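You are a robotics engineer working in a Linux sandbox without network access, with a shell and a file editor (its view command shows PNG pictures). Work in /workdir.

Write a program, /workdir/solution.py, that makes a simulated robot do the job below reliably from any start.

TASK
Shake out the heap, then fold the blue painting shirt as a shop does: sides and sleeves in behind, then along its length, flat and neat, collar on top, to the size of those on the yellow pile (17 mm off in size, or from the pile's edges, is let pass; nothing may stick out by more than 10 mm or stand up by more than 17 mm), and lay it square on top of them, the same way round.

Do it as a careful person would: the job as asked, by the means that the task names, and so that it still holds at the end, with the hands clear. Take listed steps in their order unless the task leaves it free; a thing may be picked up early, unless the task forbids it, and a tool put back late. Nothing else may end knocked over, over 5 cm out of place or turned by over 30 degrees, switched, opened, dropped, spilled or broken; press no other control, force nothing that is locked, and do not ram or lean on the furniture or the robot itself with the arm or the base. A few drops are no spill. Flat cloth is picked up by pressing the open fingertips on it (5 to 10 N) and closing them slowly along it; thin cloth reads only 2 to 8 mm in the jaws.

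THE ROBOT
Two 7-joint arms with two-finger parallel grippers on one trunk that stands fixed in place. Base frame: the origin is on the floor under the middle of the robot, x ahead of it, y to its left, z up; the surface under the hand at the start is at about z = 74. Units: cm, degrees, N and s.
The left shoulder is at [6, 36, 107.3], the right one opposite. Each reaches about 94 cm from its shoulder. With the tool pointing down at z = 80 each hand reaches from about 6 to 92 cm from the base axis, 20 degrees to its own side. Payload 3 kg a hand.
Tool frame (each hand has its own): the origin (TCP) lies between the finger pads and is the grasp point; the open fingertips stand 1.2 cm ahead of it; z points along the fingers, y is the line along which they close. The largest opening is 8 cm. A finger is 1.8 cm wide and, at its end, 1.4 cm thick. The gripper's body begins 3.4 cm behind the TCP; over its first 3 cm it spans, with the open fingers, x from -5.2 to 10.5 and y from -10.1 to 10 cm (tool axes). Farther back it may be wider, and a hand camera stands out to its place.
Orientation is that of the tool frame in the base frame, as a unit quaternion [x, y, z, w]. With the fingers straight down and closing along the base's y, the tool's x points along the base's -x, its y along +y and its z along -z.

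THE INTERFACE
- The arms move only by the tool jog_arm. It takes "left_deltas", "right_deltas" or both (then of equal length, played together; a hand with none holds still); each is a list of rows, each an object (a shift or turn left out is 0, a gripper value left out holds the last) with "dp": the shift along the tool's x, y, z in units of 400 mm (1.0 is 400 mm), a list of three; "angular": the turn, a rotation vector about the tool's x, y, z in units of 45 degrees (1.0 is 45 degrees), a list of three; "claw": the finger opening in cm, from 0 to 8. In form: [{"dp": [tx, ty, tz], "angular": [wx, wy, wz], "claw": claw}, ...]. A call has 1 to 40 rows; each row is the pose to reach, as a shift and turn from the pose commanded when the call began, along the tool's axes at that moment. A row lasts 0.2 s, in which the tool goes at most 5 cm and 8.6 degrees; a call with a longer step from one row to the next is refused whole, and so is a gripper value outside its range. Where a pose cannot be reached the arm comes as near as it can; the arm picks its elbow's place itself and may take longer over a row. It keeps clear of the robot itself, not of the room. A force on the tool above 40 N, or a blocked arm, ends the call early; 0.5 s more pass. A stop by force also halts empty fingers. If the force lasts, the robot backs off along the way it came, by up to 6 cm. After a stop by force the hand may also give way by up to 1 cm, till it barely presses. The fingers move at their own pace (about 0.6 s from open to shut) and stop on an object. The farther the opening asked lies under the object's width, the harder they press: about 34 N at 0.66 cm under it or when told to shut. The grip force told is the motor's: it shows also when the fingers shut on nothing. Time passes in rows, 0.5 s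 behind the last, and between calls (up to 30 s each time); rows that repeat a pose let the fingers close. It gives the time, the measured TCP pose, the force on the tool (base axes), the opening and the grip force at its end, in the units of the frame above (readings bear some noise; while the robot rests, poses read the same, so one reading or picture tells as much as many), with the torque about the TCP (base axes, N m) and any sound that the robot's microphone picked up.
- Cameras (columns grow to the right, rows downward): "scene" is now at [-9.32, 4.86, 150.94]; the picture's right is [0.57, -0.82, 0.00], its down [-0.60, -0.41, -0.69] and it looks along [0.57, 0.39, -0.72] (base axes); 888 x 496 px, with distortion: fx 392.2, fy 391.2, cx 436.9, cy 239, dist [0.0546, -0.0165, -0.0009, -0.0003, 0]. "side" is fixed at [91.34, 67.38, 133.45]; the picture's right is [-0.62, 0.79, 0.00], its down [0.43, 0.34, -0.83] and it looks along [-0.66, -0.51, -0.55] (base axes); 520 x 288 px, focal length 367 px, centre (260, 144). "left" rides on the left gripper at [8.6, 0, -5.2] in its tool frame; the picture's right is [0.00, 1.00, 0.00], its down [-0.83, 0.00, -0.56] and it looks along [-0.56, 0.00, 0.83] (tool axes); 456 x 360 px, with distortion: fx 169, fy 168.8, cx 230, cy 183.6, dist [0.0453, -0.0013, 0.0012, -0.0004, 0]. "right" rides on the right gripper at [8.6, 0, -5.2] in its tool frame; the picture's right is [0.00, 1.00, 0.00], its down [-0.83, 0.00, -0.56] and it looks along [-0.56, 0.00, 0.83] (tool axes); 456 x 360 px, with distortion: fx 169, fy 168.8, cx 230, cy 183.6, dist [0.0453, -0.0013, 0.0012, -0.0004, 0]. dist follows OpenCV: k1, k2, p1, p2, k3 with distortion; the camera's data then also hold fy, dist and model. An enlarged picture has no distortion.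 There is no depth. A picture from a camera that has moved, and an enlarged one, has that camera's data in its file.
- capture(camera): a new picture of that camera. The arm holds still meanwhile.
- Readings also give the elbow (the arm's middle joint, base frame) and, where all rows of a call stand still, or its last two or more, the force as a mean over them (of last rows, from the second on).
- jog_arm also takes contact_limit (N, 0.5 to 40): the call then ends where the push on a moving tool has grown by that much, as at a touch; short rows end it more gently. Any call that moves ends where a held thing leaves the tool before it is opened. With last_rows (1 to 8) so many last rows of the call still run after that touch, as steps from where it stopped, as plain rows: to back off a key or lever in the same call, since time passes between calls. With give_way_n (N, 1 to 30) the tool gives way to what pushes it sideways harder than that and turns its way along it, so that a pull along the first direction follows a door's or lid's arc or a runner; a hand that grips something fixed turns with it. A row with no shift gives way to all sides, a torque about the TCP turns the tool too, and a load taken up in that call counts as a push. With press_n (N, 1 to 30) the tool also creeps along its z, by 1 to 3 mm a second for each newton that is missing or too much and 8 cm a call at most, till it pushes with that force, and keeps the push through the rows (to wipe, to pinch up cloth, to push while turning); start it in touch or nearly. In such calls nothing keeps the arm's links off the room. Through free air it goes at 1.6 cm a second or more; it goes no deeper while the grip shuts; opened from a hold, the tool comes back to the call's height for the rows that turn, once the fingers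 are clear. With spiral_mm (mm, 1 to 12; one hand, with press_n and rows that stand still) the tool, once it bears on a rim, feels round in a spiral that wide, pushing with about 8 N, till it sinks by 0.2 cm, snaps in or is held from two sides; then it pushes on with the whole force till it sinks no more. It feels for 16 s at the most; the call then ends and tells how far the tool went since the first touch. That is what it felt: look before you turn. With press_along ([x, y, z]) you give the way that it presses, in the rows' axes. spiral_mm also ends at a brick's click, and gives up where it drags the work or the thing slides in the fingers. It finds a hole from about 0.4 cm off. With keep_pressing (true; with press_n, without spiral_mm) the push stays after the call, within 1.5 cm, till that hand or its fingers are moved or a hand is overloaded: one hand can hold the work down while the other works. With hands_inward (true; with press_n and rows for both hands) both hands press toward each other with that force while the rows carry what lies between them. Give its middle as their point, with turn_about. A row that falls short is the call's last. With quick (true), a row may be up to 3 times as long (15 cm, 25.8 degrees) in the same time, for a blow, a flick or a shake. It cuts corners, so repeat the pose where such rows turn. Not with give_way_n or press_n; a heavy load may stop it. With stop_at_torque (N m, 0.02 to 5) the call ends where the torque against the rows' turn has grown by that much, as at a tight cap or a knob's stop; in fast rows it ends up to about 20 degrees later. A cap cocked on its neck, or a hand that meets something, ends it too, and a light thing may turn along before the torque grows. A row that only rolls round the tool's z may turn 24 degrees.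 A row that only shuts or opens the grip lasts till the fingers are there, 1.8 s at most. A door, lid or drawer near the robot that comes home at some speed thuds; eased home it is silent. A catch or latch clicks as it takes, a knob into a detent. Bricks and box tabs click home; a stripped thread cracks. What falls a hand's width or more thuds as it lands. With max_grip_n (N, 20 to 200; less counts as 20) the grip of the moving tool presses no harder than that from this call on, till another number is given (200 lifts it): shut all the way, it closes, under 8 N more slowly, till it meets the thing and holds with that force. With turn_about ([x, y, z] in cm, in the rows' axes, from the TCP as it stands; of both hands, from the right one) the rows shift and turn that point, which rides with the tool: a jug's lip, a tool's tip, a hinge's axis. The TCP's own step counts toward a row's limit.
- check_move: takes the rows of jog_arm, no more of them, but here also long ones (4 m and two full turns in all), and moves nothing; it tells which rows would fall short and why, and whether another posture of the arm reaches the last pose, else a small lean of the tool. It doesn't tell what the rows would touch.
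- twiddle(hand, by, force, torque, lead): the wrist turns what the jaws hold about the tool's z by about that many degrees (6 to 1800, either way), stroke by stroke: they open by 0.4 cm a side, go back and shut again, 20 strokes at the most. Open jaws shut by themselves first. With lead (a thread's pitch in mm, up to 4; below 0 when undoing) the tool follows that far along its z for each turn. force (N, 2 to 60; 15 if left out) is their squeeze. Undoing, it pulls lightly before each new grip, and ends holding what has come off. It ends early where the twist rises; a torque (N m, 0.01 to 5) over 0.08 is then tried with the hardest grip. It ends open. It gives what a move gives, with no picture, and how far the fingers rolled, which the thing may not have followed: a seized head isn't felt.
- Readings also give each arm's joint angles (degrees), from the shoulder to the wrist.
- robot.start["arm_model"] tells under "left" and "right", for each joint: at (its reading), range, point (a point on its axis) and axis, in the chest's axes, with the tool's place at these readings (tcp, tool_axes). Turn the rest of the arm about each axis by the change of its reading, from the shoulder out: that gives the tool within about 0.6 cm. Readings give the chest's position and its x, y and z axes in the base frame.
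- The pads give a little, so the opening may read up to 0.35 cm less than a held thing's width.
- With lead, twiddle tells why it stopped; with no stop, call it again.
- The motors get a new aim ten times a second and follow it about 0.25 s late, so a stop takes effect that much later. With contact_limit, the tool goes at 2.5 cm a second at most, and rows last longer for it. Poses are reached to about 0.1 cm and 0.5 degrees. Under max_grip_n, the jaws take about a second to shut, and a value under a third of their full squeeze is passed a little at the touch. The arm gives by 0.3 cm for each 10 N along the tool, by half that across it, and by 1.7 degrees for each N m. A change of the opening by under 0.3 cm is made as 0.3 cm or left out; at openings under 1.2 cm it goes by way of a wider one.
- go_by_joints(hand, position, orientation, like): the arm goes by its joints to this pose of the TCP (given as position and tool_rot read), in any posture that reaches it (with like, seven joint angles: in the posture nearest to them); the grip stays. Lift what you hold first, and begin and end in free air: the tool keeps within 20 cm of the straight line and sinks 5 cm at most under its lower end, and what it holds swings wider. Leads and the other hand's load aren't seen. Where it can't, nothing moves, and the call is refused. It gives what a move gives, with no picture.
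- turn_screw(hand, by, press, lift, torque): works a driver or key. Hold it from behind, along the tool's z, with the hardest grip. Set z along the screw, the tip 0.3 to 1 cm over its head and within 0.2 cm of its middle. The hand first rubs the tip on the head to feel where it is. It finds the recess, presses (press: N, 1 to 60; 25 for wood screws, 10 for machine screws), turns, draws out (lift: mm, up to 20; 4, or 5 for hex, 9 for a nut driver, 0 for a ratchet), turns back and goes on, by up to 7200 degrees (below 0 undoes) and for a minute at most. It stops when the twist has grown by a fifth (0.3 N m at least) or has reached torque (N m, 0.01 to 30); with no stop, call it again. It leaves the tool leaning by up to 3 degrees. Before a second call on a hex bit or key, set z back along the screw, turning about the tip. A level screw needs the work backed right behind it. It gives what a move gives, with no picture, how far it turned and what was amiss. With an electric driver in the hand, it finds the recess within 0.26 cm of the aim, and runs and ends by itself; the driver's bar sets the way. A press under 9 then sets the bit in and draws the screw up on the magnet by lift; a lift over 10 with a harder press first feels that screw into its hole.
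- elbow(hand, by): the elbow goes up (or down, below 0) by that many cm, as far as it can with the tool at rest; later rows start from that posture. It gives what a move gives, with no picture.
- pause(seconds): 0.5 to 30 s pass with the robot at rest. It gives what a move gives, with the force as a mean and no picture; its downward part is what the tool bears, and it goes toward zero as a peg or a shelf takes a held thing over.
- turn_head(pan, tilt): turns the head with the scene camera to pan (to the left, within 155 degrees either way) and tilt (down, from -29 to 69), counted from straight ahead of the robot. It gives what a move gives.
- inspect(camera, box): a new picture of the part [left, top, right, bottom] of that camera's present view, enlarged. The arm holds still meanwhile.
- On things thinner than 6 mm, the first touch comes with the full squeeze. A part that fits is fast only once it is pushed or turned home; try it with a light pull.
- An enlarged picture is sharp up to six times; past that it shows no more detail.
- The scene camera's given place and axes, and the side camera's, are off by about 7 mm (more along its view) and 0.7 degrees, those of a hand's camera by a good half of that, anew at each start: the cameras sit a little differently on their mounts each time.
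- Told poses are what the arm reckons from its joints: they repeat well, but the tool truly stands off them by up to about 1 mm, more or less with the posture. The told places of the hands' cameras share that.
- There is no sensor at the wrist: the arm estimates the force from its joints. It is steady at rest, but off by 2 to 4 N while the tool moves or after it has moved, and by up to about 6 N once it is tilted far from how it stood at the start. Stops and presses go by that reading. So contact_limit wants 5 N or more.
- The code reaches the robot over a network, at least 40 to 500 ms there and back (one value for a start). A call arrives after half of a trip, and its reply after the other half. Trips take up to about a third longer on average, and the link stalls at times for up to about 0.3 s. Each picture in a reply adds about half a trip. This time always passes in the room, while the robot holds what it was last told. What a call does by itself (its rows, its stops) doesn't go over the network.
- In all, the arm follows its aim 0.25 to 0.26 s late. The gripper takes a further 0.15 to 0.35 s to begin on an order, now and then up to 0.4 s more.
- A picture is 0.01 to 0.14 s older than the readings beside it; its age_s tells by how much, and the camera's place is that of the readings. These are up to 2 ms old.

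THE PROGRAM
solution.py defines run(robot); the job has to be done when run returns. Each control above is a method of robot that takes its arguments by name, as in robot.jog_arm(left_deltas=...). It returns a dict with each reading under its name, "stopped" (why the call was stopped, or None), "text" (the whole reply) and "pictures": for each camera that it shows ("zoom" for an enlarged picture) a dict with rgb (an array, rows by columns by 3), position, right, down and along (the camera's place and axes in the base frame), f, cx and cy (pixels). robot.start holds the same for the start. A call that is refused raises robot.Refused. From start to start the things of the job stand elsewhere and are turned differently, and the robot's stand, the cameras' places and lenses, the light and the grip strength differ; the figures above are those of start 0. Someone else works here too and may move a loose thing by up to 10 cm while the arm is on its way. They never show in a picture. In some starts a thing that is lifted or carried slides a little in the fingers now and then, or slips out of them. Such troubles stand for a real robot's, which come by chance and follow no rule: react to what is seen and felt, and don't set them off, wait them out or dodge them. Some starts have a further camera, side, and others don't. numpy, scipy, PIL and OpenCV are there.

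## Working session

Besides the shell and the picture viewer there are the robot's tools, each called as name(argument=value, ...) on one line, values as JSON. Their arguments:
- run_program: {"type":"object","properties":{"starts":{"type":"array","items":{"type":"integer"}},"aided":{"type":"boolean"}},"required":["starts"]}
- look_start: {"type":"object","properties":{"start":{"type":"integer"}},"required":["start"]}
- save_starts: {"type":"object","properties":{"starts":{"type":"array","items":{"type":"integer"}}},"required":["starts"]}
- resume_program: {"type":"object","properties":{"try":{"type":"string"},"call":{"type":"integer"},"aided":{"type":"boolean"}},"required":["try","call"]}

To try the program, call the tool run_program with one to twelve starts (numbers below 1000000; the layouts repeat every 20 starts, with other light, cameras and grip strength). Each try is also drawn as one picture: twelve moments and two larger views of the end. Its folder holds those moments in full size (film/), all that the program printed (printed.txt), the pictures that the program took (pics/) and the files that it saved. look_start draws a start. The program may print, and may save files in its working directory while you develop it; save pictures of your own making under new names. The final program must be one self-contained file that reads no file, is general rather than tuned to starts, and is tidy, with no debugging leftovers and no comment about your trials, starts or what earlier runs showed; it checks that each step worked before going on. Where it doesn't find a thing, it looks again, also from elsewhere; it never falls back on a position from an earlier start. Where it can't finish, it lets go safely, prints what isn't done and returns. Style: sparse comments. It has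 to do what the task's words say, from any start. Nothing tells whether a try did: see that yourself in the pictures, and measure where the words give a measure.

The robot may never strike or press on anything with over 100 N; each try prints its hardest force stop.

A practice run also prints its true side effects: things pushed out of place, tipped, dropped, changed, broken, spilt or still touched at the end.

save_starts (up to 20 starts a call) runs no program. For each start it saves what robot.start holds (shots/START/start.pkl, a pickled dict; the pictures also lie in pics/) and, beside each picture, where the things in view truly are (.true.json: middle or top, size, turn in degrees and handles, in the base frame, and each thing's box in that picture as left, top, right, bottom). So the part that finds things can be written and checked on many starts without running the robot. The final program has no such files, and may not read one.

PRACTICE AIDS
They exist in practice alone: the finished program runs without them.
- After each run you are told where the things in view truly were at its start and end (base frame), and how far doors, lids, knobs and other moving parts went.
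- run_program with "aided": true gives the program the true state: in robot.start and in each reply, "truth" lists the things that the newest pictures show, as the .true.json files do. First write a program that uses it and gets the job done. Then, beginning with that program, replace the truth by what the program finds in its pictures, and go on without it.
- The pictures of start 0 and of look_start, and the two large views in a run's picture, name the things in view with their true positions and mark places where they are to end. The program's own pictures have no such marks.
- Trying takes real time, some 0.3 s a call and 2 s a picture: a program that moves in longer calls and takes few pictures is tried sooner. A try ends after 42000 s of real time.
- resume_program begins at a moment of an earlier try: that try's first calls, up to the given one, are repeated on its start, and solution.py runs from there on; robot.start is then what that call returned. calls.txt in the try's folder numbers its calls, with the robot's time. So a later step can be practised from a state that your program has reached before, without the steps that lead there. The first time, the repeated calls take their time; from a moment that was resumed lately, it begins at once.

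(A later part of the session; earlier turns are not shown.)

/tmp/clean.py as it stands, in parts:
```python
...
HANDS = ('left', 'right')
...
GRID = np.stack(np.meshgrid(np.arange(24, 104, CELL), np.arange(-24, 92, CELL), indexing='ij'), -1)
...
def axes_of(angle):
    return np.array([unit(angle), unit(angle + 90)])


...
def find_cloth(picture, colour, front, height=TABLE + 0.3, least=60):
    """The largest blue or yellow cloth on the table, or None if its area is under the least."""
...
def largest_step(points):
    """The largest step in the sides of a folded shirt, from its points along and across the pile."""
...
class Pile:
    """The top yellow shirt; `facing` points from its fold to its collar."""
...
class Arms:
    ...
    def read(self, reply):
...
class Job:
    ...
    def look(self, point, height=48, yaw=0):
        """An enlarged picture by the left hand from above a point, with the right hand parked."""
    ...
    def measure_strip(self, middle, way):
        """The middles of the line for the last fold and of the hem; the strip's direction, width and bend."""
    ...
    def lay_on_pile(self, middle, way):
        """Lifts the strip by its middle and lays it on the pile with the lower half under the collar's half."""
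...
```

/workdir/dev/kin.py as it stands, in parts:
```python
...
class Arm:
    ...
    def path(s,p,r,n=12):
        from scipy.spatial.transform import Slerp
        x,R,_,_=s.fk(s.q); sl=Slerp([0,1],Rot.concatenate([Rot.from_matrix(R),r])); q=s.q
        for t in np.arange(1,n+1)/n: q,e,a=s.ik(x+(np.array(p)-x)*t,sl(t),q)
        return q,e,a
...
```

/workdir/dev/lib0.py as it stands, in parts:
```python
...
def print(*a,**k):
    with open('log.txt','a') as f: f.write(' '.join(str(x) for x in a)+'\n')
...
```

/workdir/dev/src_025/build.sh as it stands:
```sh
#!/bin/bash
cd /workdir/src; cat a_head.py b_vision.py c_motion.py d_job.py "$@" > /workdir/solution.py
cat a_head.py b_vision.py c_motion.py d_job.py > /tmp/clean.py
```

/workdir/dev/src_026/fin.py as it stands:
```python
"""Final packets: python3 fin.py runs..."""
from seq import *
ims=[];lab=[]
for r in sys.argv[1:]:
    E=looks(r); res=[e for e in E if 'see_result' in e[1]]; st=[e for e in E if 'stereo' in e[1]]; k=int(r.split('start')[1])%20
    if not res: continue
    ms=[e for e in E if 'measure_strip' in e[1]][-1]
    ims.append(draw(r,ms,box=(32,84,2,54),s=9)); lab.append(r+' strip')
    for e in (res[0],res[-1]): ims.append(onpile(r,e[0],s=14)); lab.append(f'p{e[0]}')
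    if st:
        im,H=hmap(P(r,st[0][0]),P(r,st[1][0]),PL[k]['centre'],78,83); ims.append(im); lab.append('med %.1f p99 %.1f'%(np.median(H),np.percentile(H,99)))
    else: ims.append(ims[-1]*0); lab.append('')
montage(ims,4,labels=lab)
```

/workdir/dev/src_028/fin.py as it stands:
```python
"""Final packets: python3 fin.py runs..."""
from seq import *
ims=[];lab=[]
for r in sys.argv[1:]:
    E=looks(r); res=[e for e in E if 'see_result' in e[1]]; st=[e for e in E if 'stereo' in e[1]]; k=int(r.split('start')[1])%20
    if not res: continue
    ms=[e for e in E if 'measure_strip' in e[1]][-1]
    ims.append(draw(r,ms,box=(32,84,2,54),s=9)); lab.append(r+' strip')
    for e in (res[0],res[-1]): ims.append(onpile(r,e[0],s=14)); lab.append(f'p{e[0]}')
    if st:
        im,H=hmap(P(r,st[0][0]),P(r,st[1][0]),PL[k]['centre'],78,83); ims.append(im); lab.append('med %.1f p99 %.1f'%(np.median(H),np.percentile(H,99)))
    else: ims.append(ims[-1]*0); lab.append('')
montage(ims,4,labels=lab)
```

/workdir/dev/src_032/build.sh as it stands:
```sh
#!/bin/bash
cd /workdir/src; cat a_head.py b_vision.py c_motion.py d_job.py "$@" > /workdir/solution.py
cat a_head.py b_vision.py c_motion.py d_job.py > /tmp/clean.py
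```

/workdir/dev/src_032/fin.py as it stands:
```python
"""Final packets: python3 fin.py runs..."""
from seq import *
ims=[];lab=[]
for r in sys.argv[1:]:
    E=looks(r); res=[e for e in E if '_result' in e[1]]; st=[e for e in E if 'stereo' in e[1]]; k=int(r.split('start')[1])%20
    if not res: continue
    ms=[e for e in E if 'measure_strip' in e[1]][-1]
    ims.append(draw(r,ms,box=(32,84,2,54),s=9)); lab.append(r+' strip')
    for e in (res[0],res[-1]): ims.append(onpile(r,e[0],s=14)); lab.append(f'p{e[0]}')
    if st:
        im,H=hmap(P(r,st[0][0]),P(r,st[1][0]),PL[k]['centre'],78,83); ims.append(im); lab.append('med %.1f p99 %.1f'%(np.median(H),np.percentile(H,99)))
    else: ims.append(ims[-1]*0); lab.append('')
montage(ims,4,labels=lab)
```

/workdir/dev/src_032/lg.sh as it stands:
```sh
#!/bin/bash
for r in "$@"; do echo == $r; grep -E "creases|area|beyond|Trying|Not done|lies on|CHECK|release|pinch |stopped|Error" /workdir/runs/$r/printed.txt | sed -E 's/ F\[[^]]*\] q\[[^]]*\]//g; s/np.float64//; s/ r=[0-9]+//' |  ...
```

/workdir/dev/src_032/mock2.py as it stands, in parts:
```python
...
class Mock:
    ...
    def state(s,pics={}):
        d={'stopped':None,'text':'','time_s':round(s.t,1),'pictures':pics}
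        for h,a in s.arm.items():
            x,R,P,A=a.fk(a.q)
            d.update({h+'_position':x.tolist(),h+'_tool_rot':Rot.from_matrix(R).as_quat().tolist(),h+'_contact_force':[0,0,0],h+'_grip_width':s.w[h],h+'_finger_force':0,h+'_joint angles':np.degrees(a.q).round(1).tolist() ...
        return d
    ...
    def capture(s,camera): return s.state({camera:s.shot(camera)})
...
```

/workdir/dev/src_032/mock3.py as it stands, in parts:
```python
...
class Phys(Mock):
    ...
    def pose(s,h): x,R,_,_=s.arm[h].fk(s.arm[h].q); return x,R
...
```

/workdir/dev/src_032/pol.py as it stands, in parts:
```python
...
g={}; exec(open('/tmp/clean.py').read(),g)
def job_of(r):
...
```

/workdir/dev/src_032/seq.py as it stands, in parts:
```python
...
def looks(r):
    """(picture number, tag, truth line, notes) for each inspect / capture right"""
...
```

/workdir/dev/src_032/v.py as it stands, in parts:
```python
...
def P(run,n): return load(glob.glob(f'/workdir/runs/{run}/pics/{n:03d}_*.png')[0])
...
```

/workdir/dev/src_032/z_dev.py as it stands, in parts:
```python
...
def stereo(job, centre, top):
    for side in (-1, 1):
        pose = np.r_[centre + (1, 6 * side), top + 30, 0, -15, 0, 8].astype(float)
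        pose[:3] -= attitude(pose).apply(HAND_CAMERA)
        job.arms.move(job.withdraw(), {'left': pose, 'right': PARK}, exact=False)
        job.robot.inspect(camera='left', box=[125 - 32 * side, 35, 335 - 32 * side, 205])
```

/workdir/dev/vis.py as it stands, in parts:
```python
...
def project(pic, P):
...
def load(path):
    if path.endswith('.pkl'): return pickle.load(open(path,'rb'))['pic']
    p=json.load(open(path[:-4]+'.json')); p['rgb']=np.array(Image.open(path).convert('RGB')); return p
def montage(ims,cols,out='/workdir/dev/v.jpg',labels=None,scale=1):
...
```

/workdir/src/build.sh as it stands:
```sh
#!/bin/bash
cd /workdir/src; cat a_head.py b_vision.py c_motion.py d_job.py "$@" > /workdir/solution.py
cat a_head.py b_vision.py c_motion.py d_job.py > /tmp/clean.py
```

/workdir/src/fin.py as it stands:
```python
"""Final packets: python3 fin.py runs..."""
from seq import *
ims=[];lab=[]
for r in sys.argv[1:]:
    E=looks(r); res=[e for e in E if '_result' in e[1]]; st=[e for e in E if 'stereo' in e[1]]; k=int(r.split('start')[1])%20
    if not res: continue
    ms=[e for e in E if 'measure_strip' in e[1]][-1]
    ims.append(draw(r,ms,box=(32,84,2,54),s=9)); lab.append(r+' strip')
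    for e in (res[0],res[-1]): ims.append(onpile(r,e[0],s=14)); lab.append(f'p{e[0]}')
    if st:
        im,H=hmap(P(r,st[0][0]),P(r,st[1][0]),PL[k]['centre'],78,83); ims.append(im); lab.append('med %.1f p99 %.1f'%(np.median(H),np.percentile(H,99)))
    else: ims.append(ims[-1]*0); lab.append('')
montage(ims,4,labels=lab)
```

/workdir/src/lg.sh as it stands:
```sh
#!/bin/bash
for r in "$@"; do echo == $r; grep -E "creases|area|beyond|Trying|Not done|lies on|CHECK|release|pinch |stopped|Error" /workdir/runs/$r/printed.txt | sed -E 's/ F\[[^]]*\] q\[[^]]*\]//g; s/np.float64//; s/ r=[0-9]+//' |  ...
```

```bash
cd /workdir/src; ./keep.sh 033_start68 033_start60 033_start41 033_start58; ./lg.sh 033_start60 033_start41 033_start68 033_start58 | grep -vE "pinch|release"; python3 seq.py 'inspect.*(see_shirt)' 033_start41 033_start60
```

```text
== 033_start60
#12 t=28.9 survey/see_pile/feel_height | l [59.0,9.8,79.2] w2.96 | r [60.0,-28.0,100.0] w7.99 stopped in row 23 (left hand): the force on the tool changed by as much as w
   area 308 spots 5 collar None loose ((15.9), False, [4.25, 7.5], [48.0, 38.0], -172)
   area 499 spots 8 collar None loose ((20.4), False, [5.75, 8.5], [53.0, 67.0], -262)
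#30 t=101.2 spread/pull_taut | l [68.5,65.6,117.6] w0.41 | r [60.0,19.4,117.6] w0.37 stopped in row 10 (left hand): the force on the tool changed by as much as was asked;
   area 948 spots 0 collar None loose ((24.4), False, [3.75, 3.5], [39.0, 59.0], -174)
   area 649 spots 1 collar None loose None
   area 697 spots 6 collar 2.4 loose ((2.4), True, [7.75, 8.5], [38.0, 51.0], -193)
   area 468 spots 1 collar 3.6 loose ((3.6), True, [7.75, 8.5], [54.0, 46.0], -16)
   area 876 spots 9 collar 2.1 loose ((2.1), True, [8.5, 8.5], [64.0, 38.0], 0)
   creases 29
   area 1224 spots 14 collar 2.1 loose ((2.1), True, [8.25, 8.5], [72.0, 38.0], 2)
   creases 3
   area 1381 spots 12 collar 3.8 loose ((3.8), True, [8.25, 8.5], [83.0, 38.0], 0)
   area 1380 spots 13 collar 3.6 loose ((3.6), True, [7.75, 8.5], [83.0, 38.0], 0)
Trying again, as the left hand fell short.
Trying again, as a move was stopped: stopped in row 14 (right hand): the held thing left the tool; the commanded pose is now the measured one.
   beyond [[0.3, -0.3], [1.5, -0.9]] step 0.6
   beyond [[0.6, -0.1], [1.1, -1.1]] step 0.4
   beyond [[0.5, 0.0], [1.0, -1.1]] step 0.3
   beyond: accepted
The folded shirt lies on the pile.
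== 033_start41
#12 t=28.0 survey/see_pile/feel_height | l [68.0,8.8,79.0] w3.02 | r [60.0,-28.0,100.0] w8.00 stopped in row 23 (left hand): the force on the tool changed by as much as w
   area 297 spots 7 collar None loose ((19.7), False, [8.5, 8.5], [53.0, 49.0], -262)
   area 630 spots 12 collar None loose None
   area 1005 spots 10 collar 2.9 loose ((2.9), True, [8.5, 8.5], [63.0, 31.0], -43)
   area 907 spots 14 collar 2.2 loose ((2.2), True, [8.0, 8.5], [66.0, 35.0], 0)
   creases 12
   area 1251 spots 12 collar 2.1 loose ((2.1), True, [8.5, 8.5], [74.0, 35.0], -2)
   creases 35
#56 t=191.8 spread/pull_taut | l [68.4,66.3,117.7] w0.43 | r [59.4,19.2,117.8] w0.41 stopped in row 22 (left hand): the force on the tool changed by as much as was asked;
   area 997 spots 10 collar 6.9 loose ((6.9), True, [8.5, 8.5], [61.0, 32.0], -44)
   area 1036 spots 11 collar 1.4 loose ((1.4), True, [5.75, 8.5], [68.0, 34.0], -1)
   creases 29
   area 1263 spots 13 collar 5.6 loose ((5.6), True, [8.5, 8.5], [81.0, 34.0], -7)
   area 1262 spots 13 collar 5.1 loose ((5.1), True, [8.5, 8.5], [81.0, 34.0], -8)
Trying again, as the first side is not folded in.
Trying again, as the first side is not folded in.
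Not done: the first side is not folded in.
== 033_start68
#12 t=25.8 survey/see_pile/feel_height | l [58.0,9.8,79.2] w2.99 | r [60.0,-28.0,100.0] w8.00 stopped in row 23 (left hand): the force on the tool changed by as much as w
   area 289 spots 6 collar None loose ((15.9), False, [7.0, 7.75], [66.0, 43.0], 29)
   area 575 spots 8 collar None loose None
   area 973 spots 9 collar 2.5 loose ((2.5), True, [8.5, 8.5], [62.0, 33.0], -43)
   area 838 spots 11 collar 2.2 loose ((2.2), True, [6.5, 8.5], [64.0, 37.0], 0)
   creases 22
   area 1238 spots 11 collar 3.5 loose ((3.5), True, [7.5, 8.5], [81.0, 37.0], 1)
   area 1236 spots 11 collar 3.1 loose ((3.1), True, [7.75, 8.5], [81.0, 37.0], 1)
   beyond [[0.6, 0.4], [-0.1, 0.3]] step 2.2
Not done: a layer sticks out of the folded shirt.
== 033_start58
#12 t=25.8 survey/see_pile/feel_height | l [60.7,8.4,79.2] w3.00 | r [60.0,-28.0,100.0] w7.99 stopped in row 22 (left hand): the force on the tool changed by as much as w
   area 302 spots 6 collar None loose ((13.6), False, [4.5, 7.75], [47.0, 38.0], -171)
   area 674 spots 13 collar None loose ((14.0), False, [8.5, 8.5], [40.0, 40.0], -184)
   area 966 spots 11 collar 1.9 loose ((1.9), True, [8.5, 8.5], [62.0, 32.0], -44)
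   area 994 spots 14 collar 2.7 loose ((2.7), True, [7.75, 8.5], [66.0, 34.0], -2)
   creases 11
   area 1249 spots 15 collar 1.5 loose ((1.5), True, [8.5, 8.5], [74.0, 35.0], -2)
   creases 11
   area 1328 spots 13 collar 4.5 loose ((4.5), True, [8.5, 8.5], [82.0, 35.0], 0)
   area 1329 spots 12 collar 4.4 loose ((4.4), True, [8.5, 8.5], [82.0, 35.0], 0)
   beyond [[-0.1, -0.5], [0.2, 0.4]] step 0.4
   beyond [[0.2, -0.3], [-0.1, 0.1]] step 0.3
   beyond [[0.2, -0.2], [-0.0, -0.0]] step 0.3
   beyond: accepted
The folded shirt lies on the pile.
```

View /workdir/dev/v.jpg

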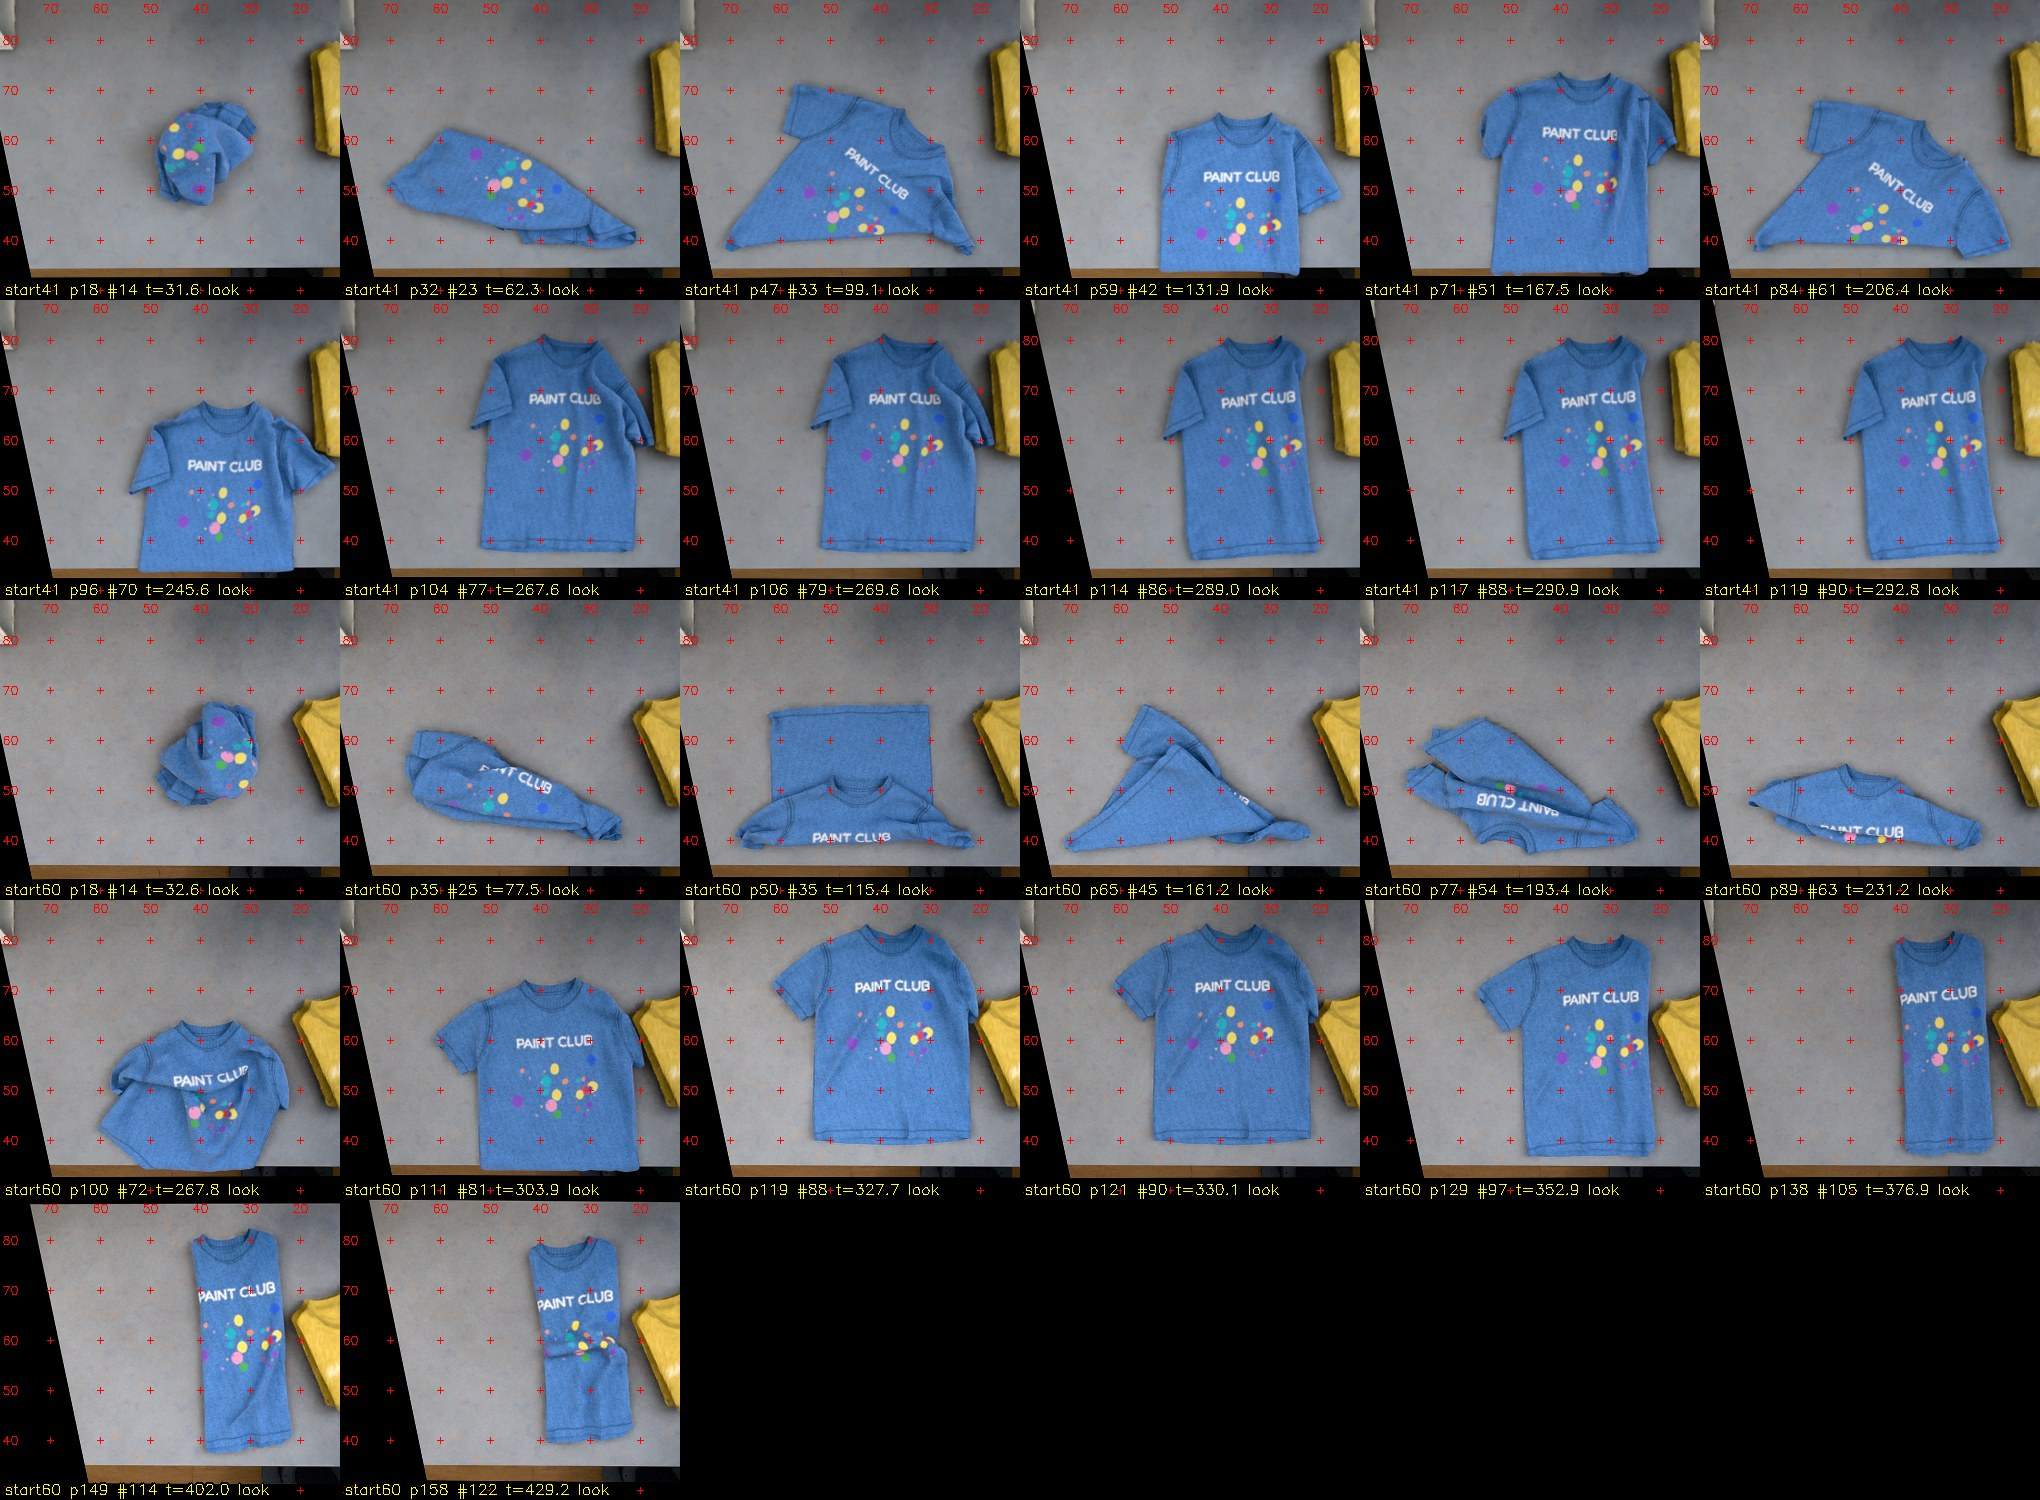

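```bash
cd /workdir/src; sed -E 's/ r=[0-9]+//' ../runs/033_start60/printed.txt | grep -A32 "^#104" | cut -c1-260; python3 fin.py 033_start68 033_start60 033_start58
```

```text
#104 t=376.9 fold_second_side/see_shirt/look | l [66.5,35.6,114.3] w7.96 F[1,2,0] q[-18,6,102] | r [59.9,-28.0,99.8] w7.99 F[0,2,0] q[-13,2,51] 
  #105 inspect left fold_second_side/see_shirt/look
#107 t=384.7 fold_second_side/fold_behind/descend | l [78.3,40.6,76.2] w3.96 F[2,1,1] q[-15,18,46] | r [39.3,38.7,76.5] w5.00 F[0,0,0] q[-3,-13,48] 
#108 t=387.6 fold_second_side/fold_behind/pinch | l [78.5,39.0,75.7] w0.44 F[-1,4,11] q[-15,18,45] | r [39.8,37.1,75.8] w0.37 F[0,4,9] q[-4,-14,42] 
#109 t=392.2 fold_second_side/fold_behind | l [78.9,39.8,76.0] w0.44 F[1,1,2] q[-9,11,47] | r [39.3,37.1,75.9] w0.33 F[0,0,1] q[-3,-14,45] 
#110 t=394.5 fold_second_side/fold_behind/release | l [78.7,42.5,83.9] w3.51 F[1,2,-1] q[-10,9,53] | r [39.2,39.7,83.8] w3.55 F[0,1,-1] q[-2,-13,56] 
#111 t=398.7 lay_on_pile/see_pile/look | l [65.8,10.0,102.4] w7.96 F[1,2,-1] q[-2,8,89] | r [59.9,-28.1,99.8] w7.96 F[0,1,-1] q[-12,2,51] 
  #112 inspect left lay_on_pile/see_pile/look
#113 t=402.0 lay_on_pile/measure_strip/see_shirt/look | l [65.3,31.0,114.2] w7.96 F[1,0,-1] q[-8,4,101] | r [60.0,-28.0,99.9] w7.96 F[1,0,-1] q[-12,1,52] 
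  #114 inspect left lay_on_pile/measure_strip/see_shirt/look
#116 t=408.9 lay_on_pile/descend | l [58.0,36.8,76.4] w7.18 F[-1,1,-1] q[-2,50,33] | r [58.6,26.7,76.3] w7.18 F[0,1,-1] q[4,-3,53] 
#117 t=418.2 lay_on_pile/pinch | l [58.2,36.4,76.1] w1.07 F[-2,0,4] q[-1,50,32] | r [58.7,27.2,75.8] w1.07 F[0,2,2] q[4,-3,54] stopped in row 14 (right hand): the held thing left the tool; the commanded pose is now the measured one
Trying again, as a move was stopped: stopped in row 14 (right hand): the held thing left the tool; the commanded pose is now the measured one.
#118 t=420.5 recover/let_go/release | l [58.1,36.5,83.9] w3.96 F[0,1,0] q[-4,43,38] | r [58.8,27.1,83.6] w3.96 F[0,1,-2] q[4,-3,56] 
#119 t=425.2 lay_on_pile/see_pile/look | l [65.7,10.0,102.4] w7.96 F[0,0,-1] q[-4,9,89] | r [60.0,-27.9,100.1] w7.96 F[0,1,-1] q[-8,1,52] 
  #120 inspect left lay_on_pile/see_pile/look
#121 t=429.2 lay_on_pile/measure_strip/see_shirt/look | l [65.4,30.9,114.2] w7.96 F[0,0,-1] q[-10,4,101] | r [60.0,-28.0,100.0] w7.96 F[1,2,-1] q[-8,0,52] 
  #122 inspect left lay_on_pile/measure_strip/see_shirt/look
#124 t=436.4 lay_on_pile/descend | l [56.2,36.4,76.5] w7.18 F[0,2,-1] q[-5,56,32] | r [57.3,26.4,76.3] w7.18 F[-1,0,-1] q[12,-8,55] 
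#125 t=445.2 lay_on_pile/pinch | l [56.4,36.0,76.0] w0.93 F[1,1,10] q[-4,56,32] | r [57.4,26.6,75.8] w0.85 F[-1,1,10] q[12,-7,55] 
#126 t=449.1 lay_on_pile | l [68.0,18.5,104.5] w0.89 F[2,2,1] q[2,-5,18] | r [71.8,9.4,104.2] w0.81 F[0,0,-2] q[23,-2,36] 
#127 t=453.1 lay_on_pile | l [49.1,10.9,81.0] w0.89 F[1,0,2] q[-50,-4,-28] | r [52.8,1.6,81.1] w0.81 F[0,2,0] q[19,1,-27] 
#128 t=455.0 lay_on_pile | l [45.3,9.2,90.0] w2.96 F[0,0,1] q[-74,4,-15] | r [49.0,0.1,90.0] w3.03 F[0,-1,-1] q[24,-1,-21] 
#129 t=459.7 final_check/check_result/look | l [65.6,10.1,102.2] w7.99 F[1,2,0] q[-53,36,96] | r [60.0,-28.0,100.0] w7.99 F[1,0,-1] q[64,-10,52] 
#130 t=462.4 go_by_joints | l [65.6,10.1,102.3] w7.99 F[1,0,0] q[-53,36,96] | r [60.0,-28.0,100.0] w7.99 F[0,0,-1] q[8,-1,52] 
  #131 inspect left final_check/check_result/look
   beyond [[0.3, -0.3], [1.5, -0.9]] step 0.6
#132 t=464.6 final_check/check_result/look | l [65.7,10.0,102.3] w7.99 F[2,0,-1] q[-52,36,97] | r [60.1,-28.0,100.0] w7.99 F[0,1,-2] q[8,-1,51] 
  #133 inspect left final_check/check_result/look
#134 t=474.5 pat/pat | l [66.8,7.4,80.2] w3.00 F[0,0,4] q[-49,52,54] | r [60.0,-28.0,100.0] w7.99 F[0,0,-1] q[9,-1,51] 
#135 t=475.8 pat/pat | l [66.7,7.5,83.9] w3.00 F[0,1,0] q[-51,50,56] | r [60.0,-28.0,100.0] w7.99 F[0,0,-1] q[9,-1,51] 
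#136 t=478.3 pat/check_result/look | l [65.6,9.9,102.4] w7.99 F[-1,0,-2] q[-52,35,96] | r [60.0,-28.0,100.0] w7.99 F[1,-1,1] q[9,-1,51] 
  #137 inspect left pat/check_result/look
```

View /workdir/dev/v.jpg

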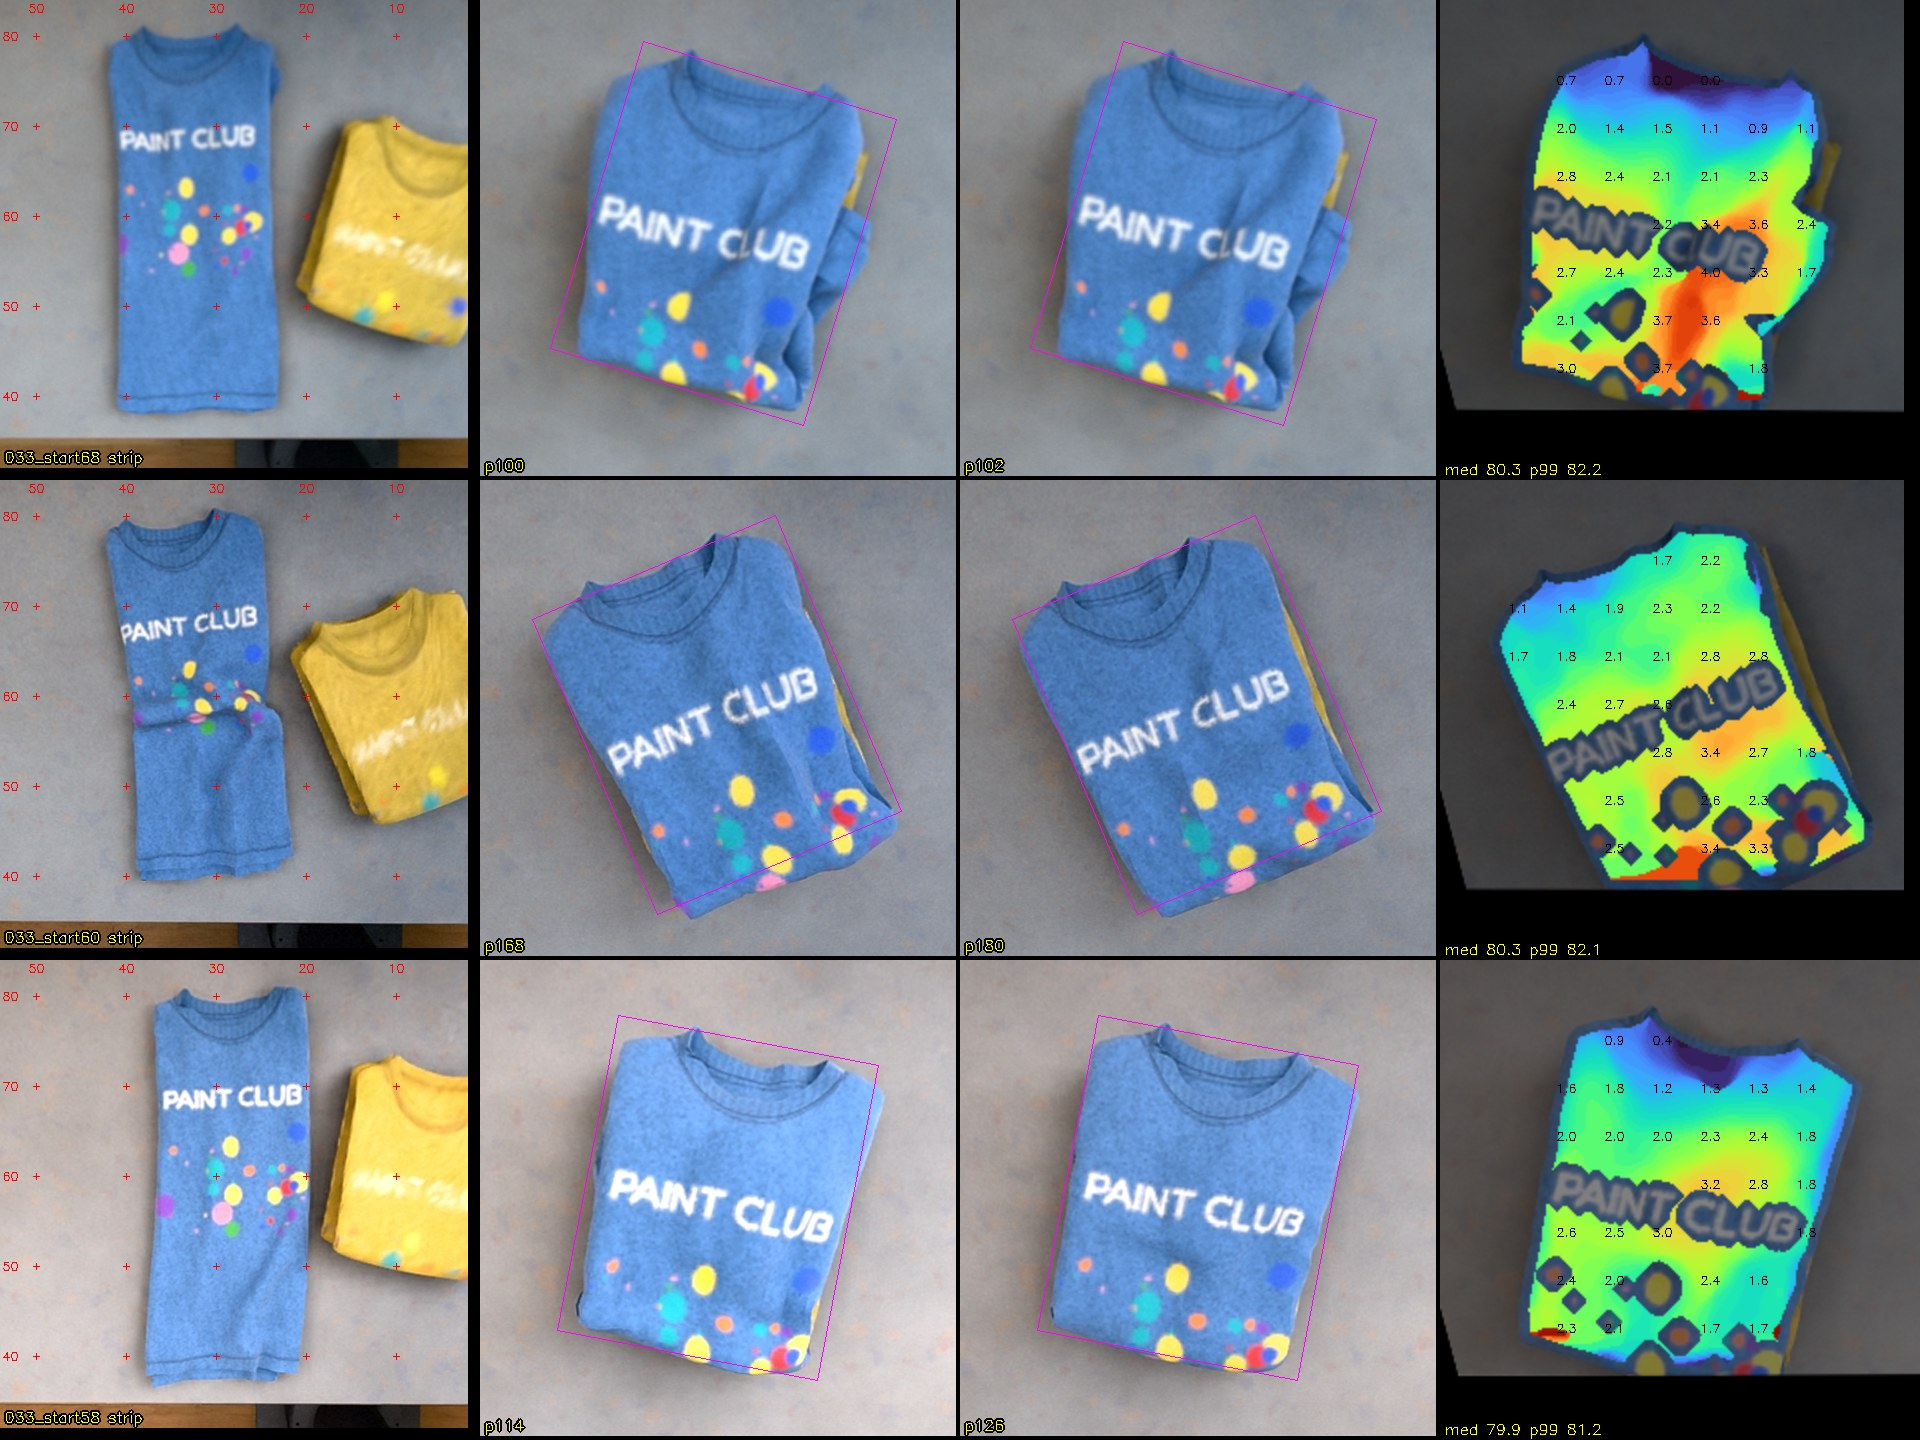

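```bash
cd /workdir/src; cat v.py | head -60; cat y_place.py | head -50; cat > t18.py <<'E'
from seq import *
from vis import project
ims=[];lab=[]
for r in sys.argv[1:]:
    L=open(f'/workdir/runs/{r}/printed.txt').read().split('\n'); E=looks(r); S=[e for e in E if e[1].startswith('snap')]
    for e in S:
        i=[n for n,l in enumerate(L) if l.startswith('  '+e[4]+' ')][0]; l=L[i-1]
        if 'lay_on_pile |' not in l: continue
        a,b=[np.array(ast.literal_eval(x)) for x in re.findall(r'[lr] (\[\S+\]) w',l)]
        if a[2]<100: continue
        p=P(r,e[0]); c=project(p,((a+b)/2-(0,0,13))[None])[0].astype(int)
        im=p['rgb'][max(c[1]-70,0):c[1]+70,max(c[0]-70,0):c[0]+70]; ims.append(cv2.resize(im,(490,490),interpolation=cv2.INTER_CUBIC)); lab.append(r)
montage(ims,4,labels=lab)
E
python3 t18.py 031_start21 031_start26 031_start33 032_start27 032_start77
```

```text
import sys; sys.path.insert(0,'/workdir/dev')
from vis import load,ortho,montage
import glob,cv2,numpy as np
def P(run,n): return load(glob.glob(f'/workdir/runs/{run}/pics/{n:03d}_*.png')[0])
def O(run,n,z=74.3,box=(28,92,8,68),s=8): return ortho(P(run,n),z,*box,s=s)
from piles import P as PL, corners
import os
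def NS(r): return sorted(int(f[:3]) for f in os.listdir('/workdir/runs/'+r+'/pics') if f.endswith('png'))
def onpile(r,n,z=79,s=16):
    k=int(r.split('start')[1])%20; c=np.round(PL[k]['centre']).astype(int); box=(c[0]-17,c[0]+17,c[1]-17,c[1]+17)
    im=ortho(P(r,n),z,*box,s=s,grid=False); C=corners(PL[k])
    cv2.polylines(im,[np.c_[(box[3]-C[:,1])*s,(box[1]-C[:,0])*s].astype(np.int32)],True,(255,0,255)); return im
from vis import project
from scipy import ndimage as ndi
def hmap(a,b,c,z0,z1,half=15,s=8):
    box=(int(c[0]-half),int(c[0]+half),int(c[1]-half),int(c[1]+half)); zs=np.arange(z0,z1,.1); S=[]
    def hp(p,z):
        g=ortho(p,z,*box,s=s,grid=False).astype(np.float32).sum(2); g=np.log(g+10); return cv2.GaussianBlur(g,(0,0),.7)-cv2.GaussianBlur(g,(0,0),3)
    for z in zs:
        A,B=hp(a,z),hp(b,z); G=lambda x:cv2.GaussianBlur(x,(0,0),4.5)
        S.append(G(A*B)/np.sqrt(G(A*A)*G(B*B)+1e-12))
    S=np.array(S); H=zs[S.argmax(0)]; q=S.max(0)
    im=ortho(a,np.median(H[q>.4]),*box,s=s,grid=False); blue=(im[...,2].astype(int)-im[...,0]>40)
    ok=ndi.binary_erosion(blue,iterations=5)&(q>.3); H=ndi.median_filter(H,5)
    col=cv2.applyColorMap(np.clip((H-z0)/(z1-z0)*255,0,255).astype(np.uint8),cv2.COLORMAP_TURBO)[...,::-1].copy(); col[~ok]=im[~ok]//2
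    col=cv2.resize(col,None,fx=2,fy=2)
    for i in range(16,H.shape[0],24):
        for j in range(16,H.shape[1],24):
            if ok[i,j]: cv2.putText(col,'%.1f'%(H[i,j]-z0),(2*j-12,2*i+4),0,.4,(0,0,0))
    return col,H[ok]

SNAP = {'lay_on_pile/pinch': HANDS, 'lay_on_pile': ['scene', 'left', 'right']}


def stage(robot):
    job = Job(robot)
    job.front, job.camera_error = 34.6, np.array([-0.07, 0.07])
    job.measure_pile(job.look(np.array([69., 7]), 36), 77.8)
    strip = job.measure_strip(np.array([60., 30]), 0)
    print('strip', strip)
    job.lay_on_pile(*strip)
    print(job.check_result())
```

View /workdir/dev/v.jpg

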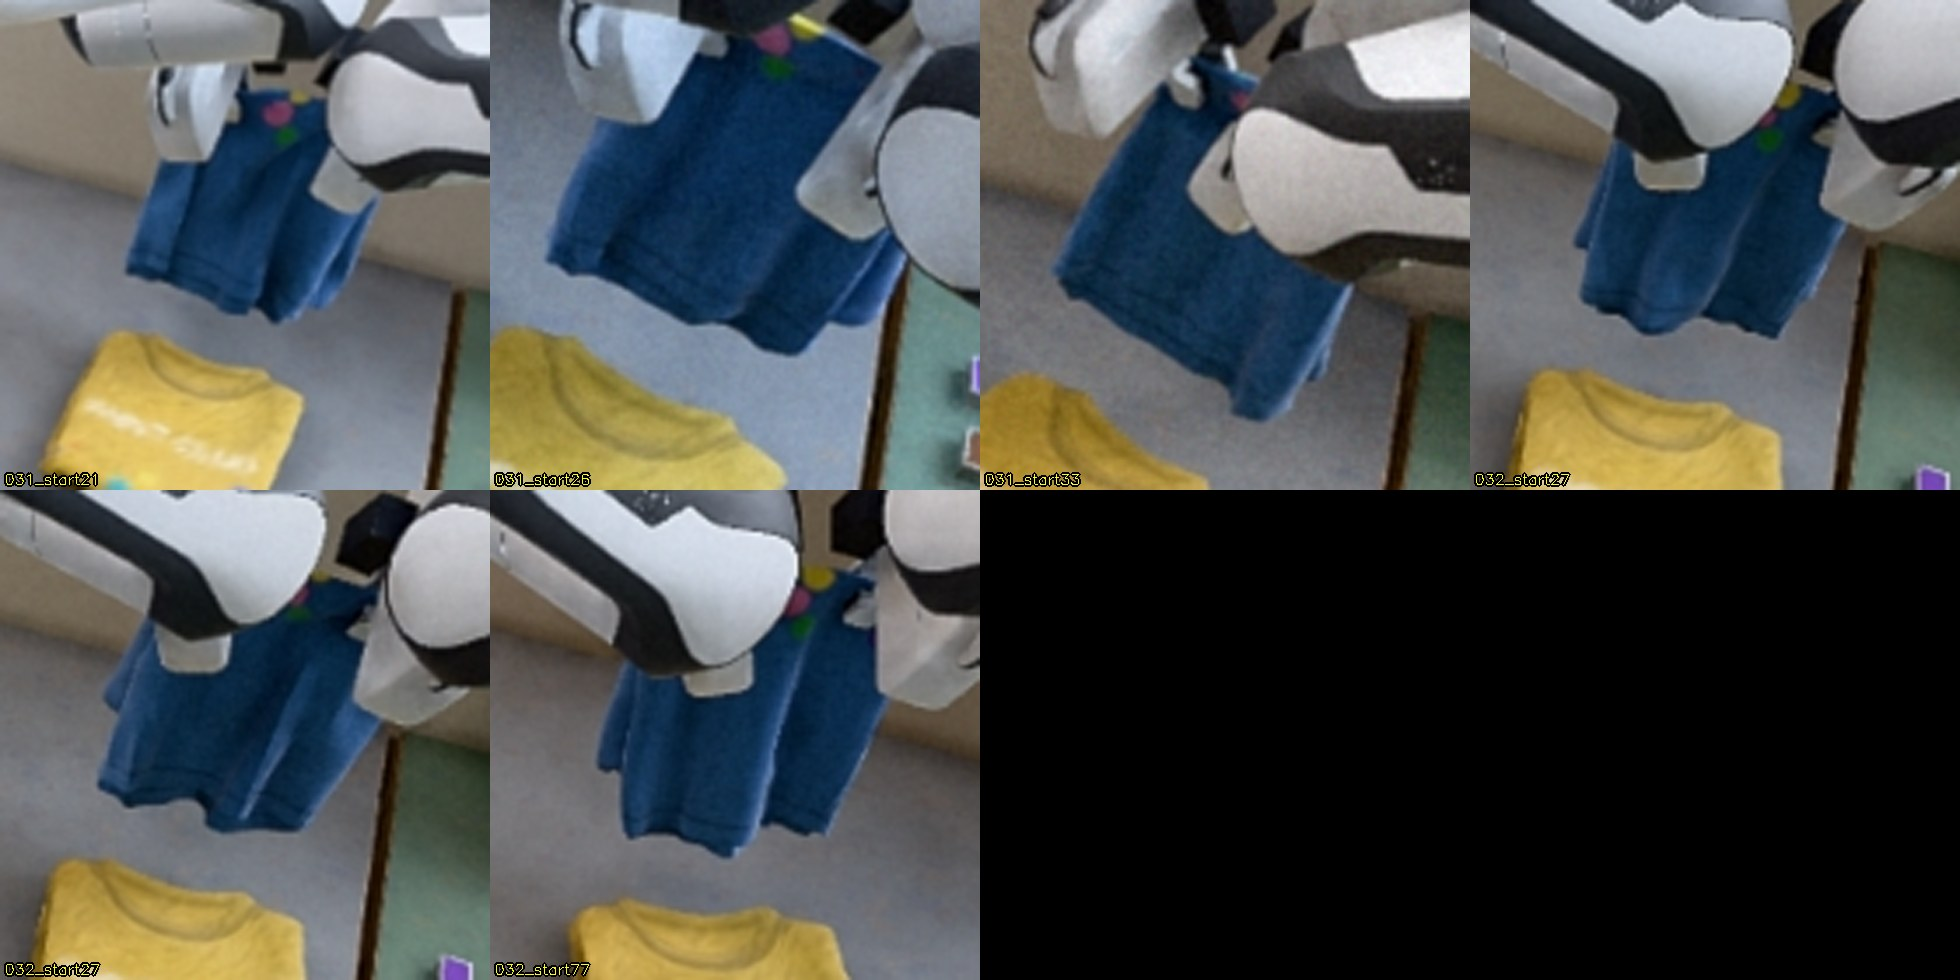

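```bash
cd /workdir/src; sed -n 66,74p ../runs/033_start68/calls.txt | cut -c1-200; cat > t19.py <<'E'
from pol import *
j,E,pic=job_of('033_start68')
e=[e for e in E if 'lay_on_pile/see_pile' in e[1]][0]
j.pile=g['Pile'](g['find_cloth'](pic(e[0]),'yellow',j.front,75.98),77.98)
e=[e for e in E if 'measure_strip' in e[1]][0]
sh=g['find_cloth'](pic(e[0]),'blue',j.front); j.see_shirt=lambda p:sh
m=j.measure_strip(np.array([59,32]),0); p=j.pile
print('STRIP =',[np.round(x,3).tolist() for x in m])
print('PILE =',dict(top=p.top,centre=p.centre.round(3).tolist(),facing=float(p.facing),length=float(p.length),width=float(p.width),hull=p.hull[::2].round(1).astype(float).round(1).tolist()))
print('FRONT, ERR =',j.front,',',j.camera_error.round(3).tolist())
E
python3 t19.py > y_68.py; cat >> y_68.py <<'E'
SNAP = {}


def setup(robot):
    job = Job(robot)
    job.front, job.camera_error = FRONT, np.array(ERR)
    job.pile = pile = Pile.__new__(Pile)
    pile.__dict__.update(PILE, centre=np.array(PILE['centre']), hull=np.array(PILE['hull'], np.float32))
    for hand in HANDS:
        job.arms.pose[hand][6] = 0
    job.see_pile = lambda: None
    job.measure_strip = lambda *a: [np.array(x) for x in STRIP]
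    job.descend = lambda plans: next(iter(plans))[1]
    job.arms.pinch = lambda *a, **k: None
    return job


def result(job):
    pile = job.pile
    shirt = find_cloth(job.look(pile.centre, 36), 'blue', job.front, pile.top + 1.5)
    points = (GRID[ndi.binary_opening(shirt.plain)] - pile.centre) @ axes_of(pile.facing).T
    print('   beyond', (np.array([points.max(0), -points.min(0)]) - (pile.length / 2, pile.width / 2)).round(1).tolist(), 'step %.1f' % largest_step(points))
    stereo(job, pile.centre, pile.top + 2)
E
cat > y_v.py <<'E'


def stage(robot):
    job = setup(robot)
    move = job.arms.move
    calls = []

    def snap():
        for camera in ('scene', 'left', 'right'):
            robot.capture(camera=camera)

    def stepwise(*keys, **options):
        calls.append(1)
        if len(calls) == 1:
            move(*keys[:2], **options); snap()
            move(keys[2], **options); snap()
        elif len(calls) == 2:
            move(keys[0], **options); snap()
            mid = lambda part: {h: keys[0][h] + part * (keys[1][h] - keys[0][h]) for h in HANDS}
            for part in (0.33, 0.66):
                move(dict(mid(part), step=3), **options); snap()
            move(keys[1], **options); snap()
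            move(keys[2], **options); snap()
        else:
            move(*keys, **options)
    job.arms.move = stepwise
    job.lay_on_pile(None, None)
    result(job)
E
./build.sh z_dev.py y_68.py y_v.py; cut -c1-200 y_68.py | head -3; python3 - <<'E'
import pickle
print(list(pickle.load(open('/workdir/shots/8/start.pkl','rb'))['pictures']))
E
ls ../runs/033_start68/pics | head -8
```

```text
66 198.3 s jog_arm
67 198.4 s inspect
68 199.1 s check_move
69 204.6 s jog_arm
70 215.6 s jog_arm
71 219.4 s jog_arm
72 223.0 s jog_arm
73 224.6 s jog_arm
74 230.0 s jog_arm
STRIP = [[57.547, 32.322], [38.152, 31.906], 1.2300000190734863, 17.1, -0.506]
PILE = {'top': 77.98, 'centre': [58.138, 9.796], 'facing': -16.76751708984375, 'length': 22.720407651061294, 'width': 19.987967812525486, 'hull': [[[45.6, 5.2]], [[45.9, 4.4]], [[46.3, 4.1]], [[46.9, 
FRONT, ERR = 34.79999999999996 , [-0.021, -0.401]
['scene', 'right', 'left', 'side']
000_left.json
000_left.png
000_right.json
000_right.png
000_scene.json
000_scene.png
000_side.json
000_side.png
```

```bash
cd /workdir/src; sed -i "s/for camera in ('scene', 'left', 'right'):/for camera in ('scene', 'side', 'left', 'right'):/" y_v.py; ./build.sh z_dev.py y_68.py y_v.py; cat > /tmp/dry.py <<'E'
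import sys; sys.path.insert(0,'/workdir/src')
from mock2 import *
g={}; exec(compile(open('/workdir/solution.py').read(),'solution.py','exec'),g)
m=Mock(8); A=g['Arms'](m)
A.move({'left':np.array([57.7,37.2,75.9,-88,0,-24,0.]),'right':np.array([57.6,27.9,75.7,80,1,6,0.])},exact=False)
m.start=dict(m.start,**{k:v for k,v in m.state().items() if k!='pictures'}); m.start['pictures'].setdefault('side',m.start['pictures']['scene'])
g['run'](m)
E
python3 /tmp/dry.py 2>&1 | cut -c1-160 | grep -v capture | tail -22
```

```text
#1 t=6.2 r=1 lay_on_pile/stepwise | l [57.2,37.3,104.7] w0.40 F[0,0,0] q[6,27,45] | r [58.1,27.9,97.3] w0.40 F[0,0,0] q[0,2,84] 
Traceback (most recent call last):
  File "solution.py", line 1145, in run
    stage(Logged(robot))
    ~~~~~^^^^^^^^^^^^^^^
  File "solution.py", line 1224, in stage
    job.lay_on_pile(None, None)
    ~~~~~~~~~~~~~~~^^^^^^^^^^^^
  File "solution.py", line 995, in lay_on_pile
    self.arms.move(*rest[:3], holding=HANDS)
    ~~~~~~~~~~~~~~^^^^^^^^^^^^^^^^^^^^^^^^^^
  File "solution.py", line 1212, in stepwise
    move(*keys[:2], **options); snap()
    ~~~~^^^^^^^^^^^^^^^^^^^^^^
  File "solution.py", line 431, in move
    raise Setback(f'the {hand} hand fell short')
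Setback: the right hand fell short
```

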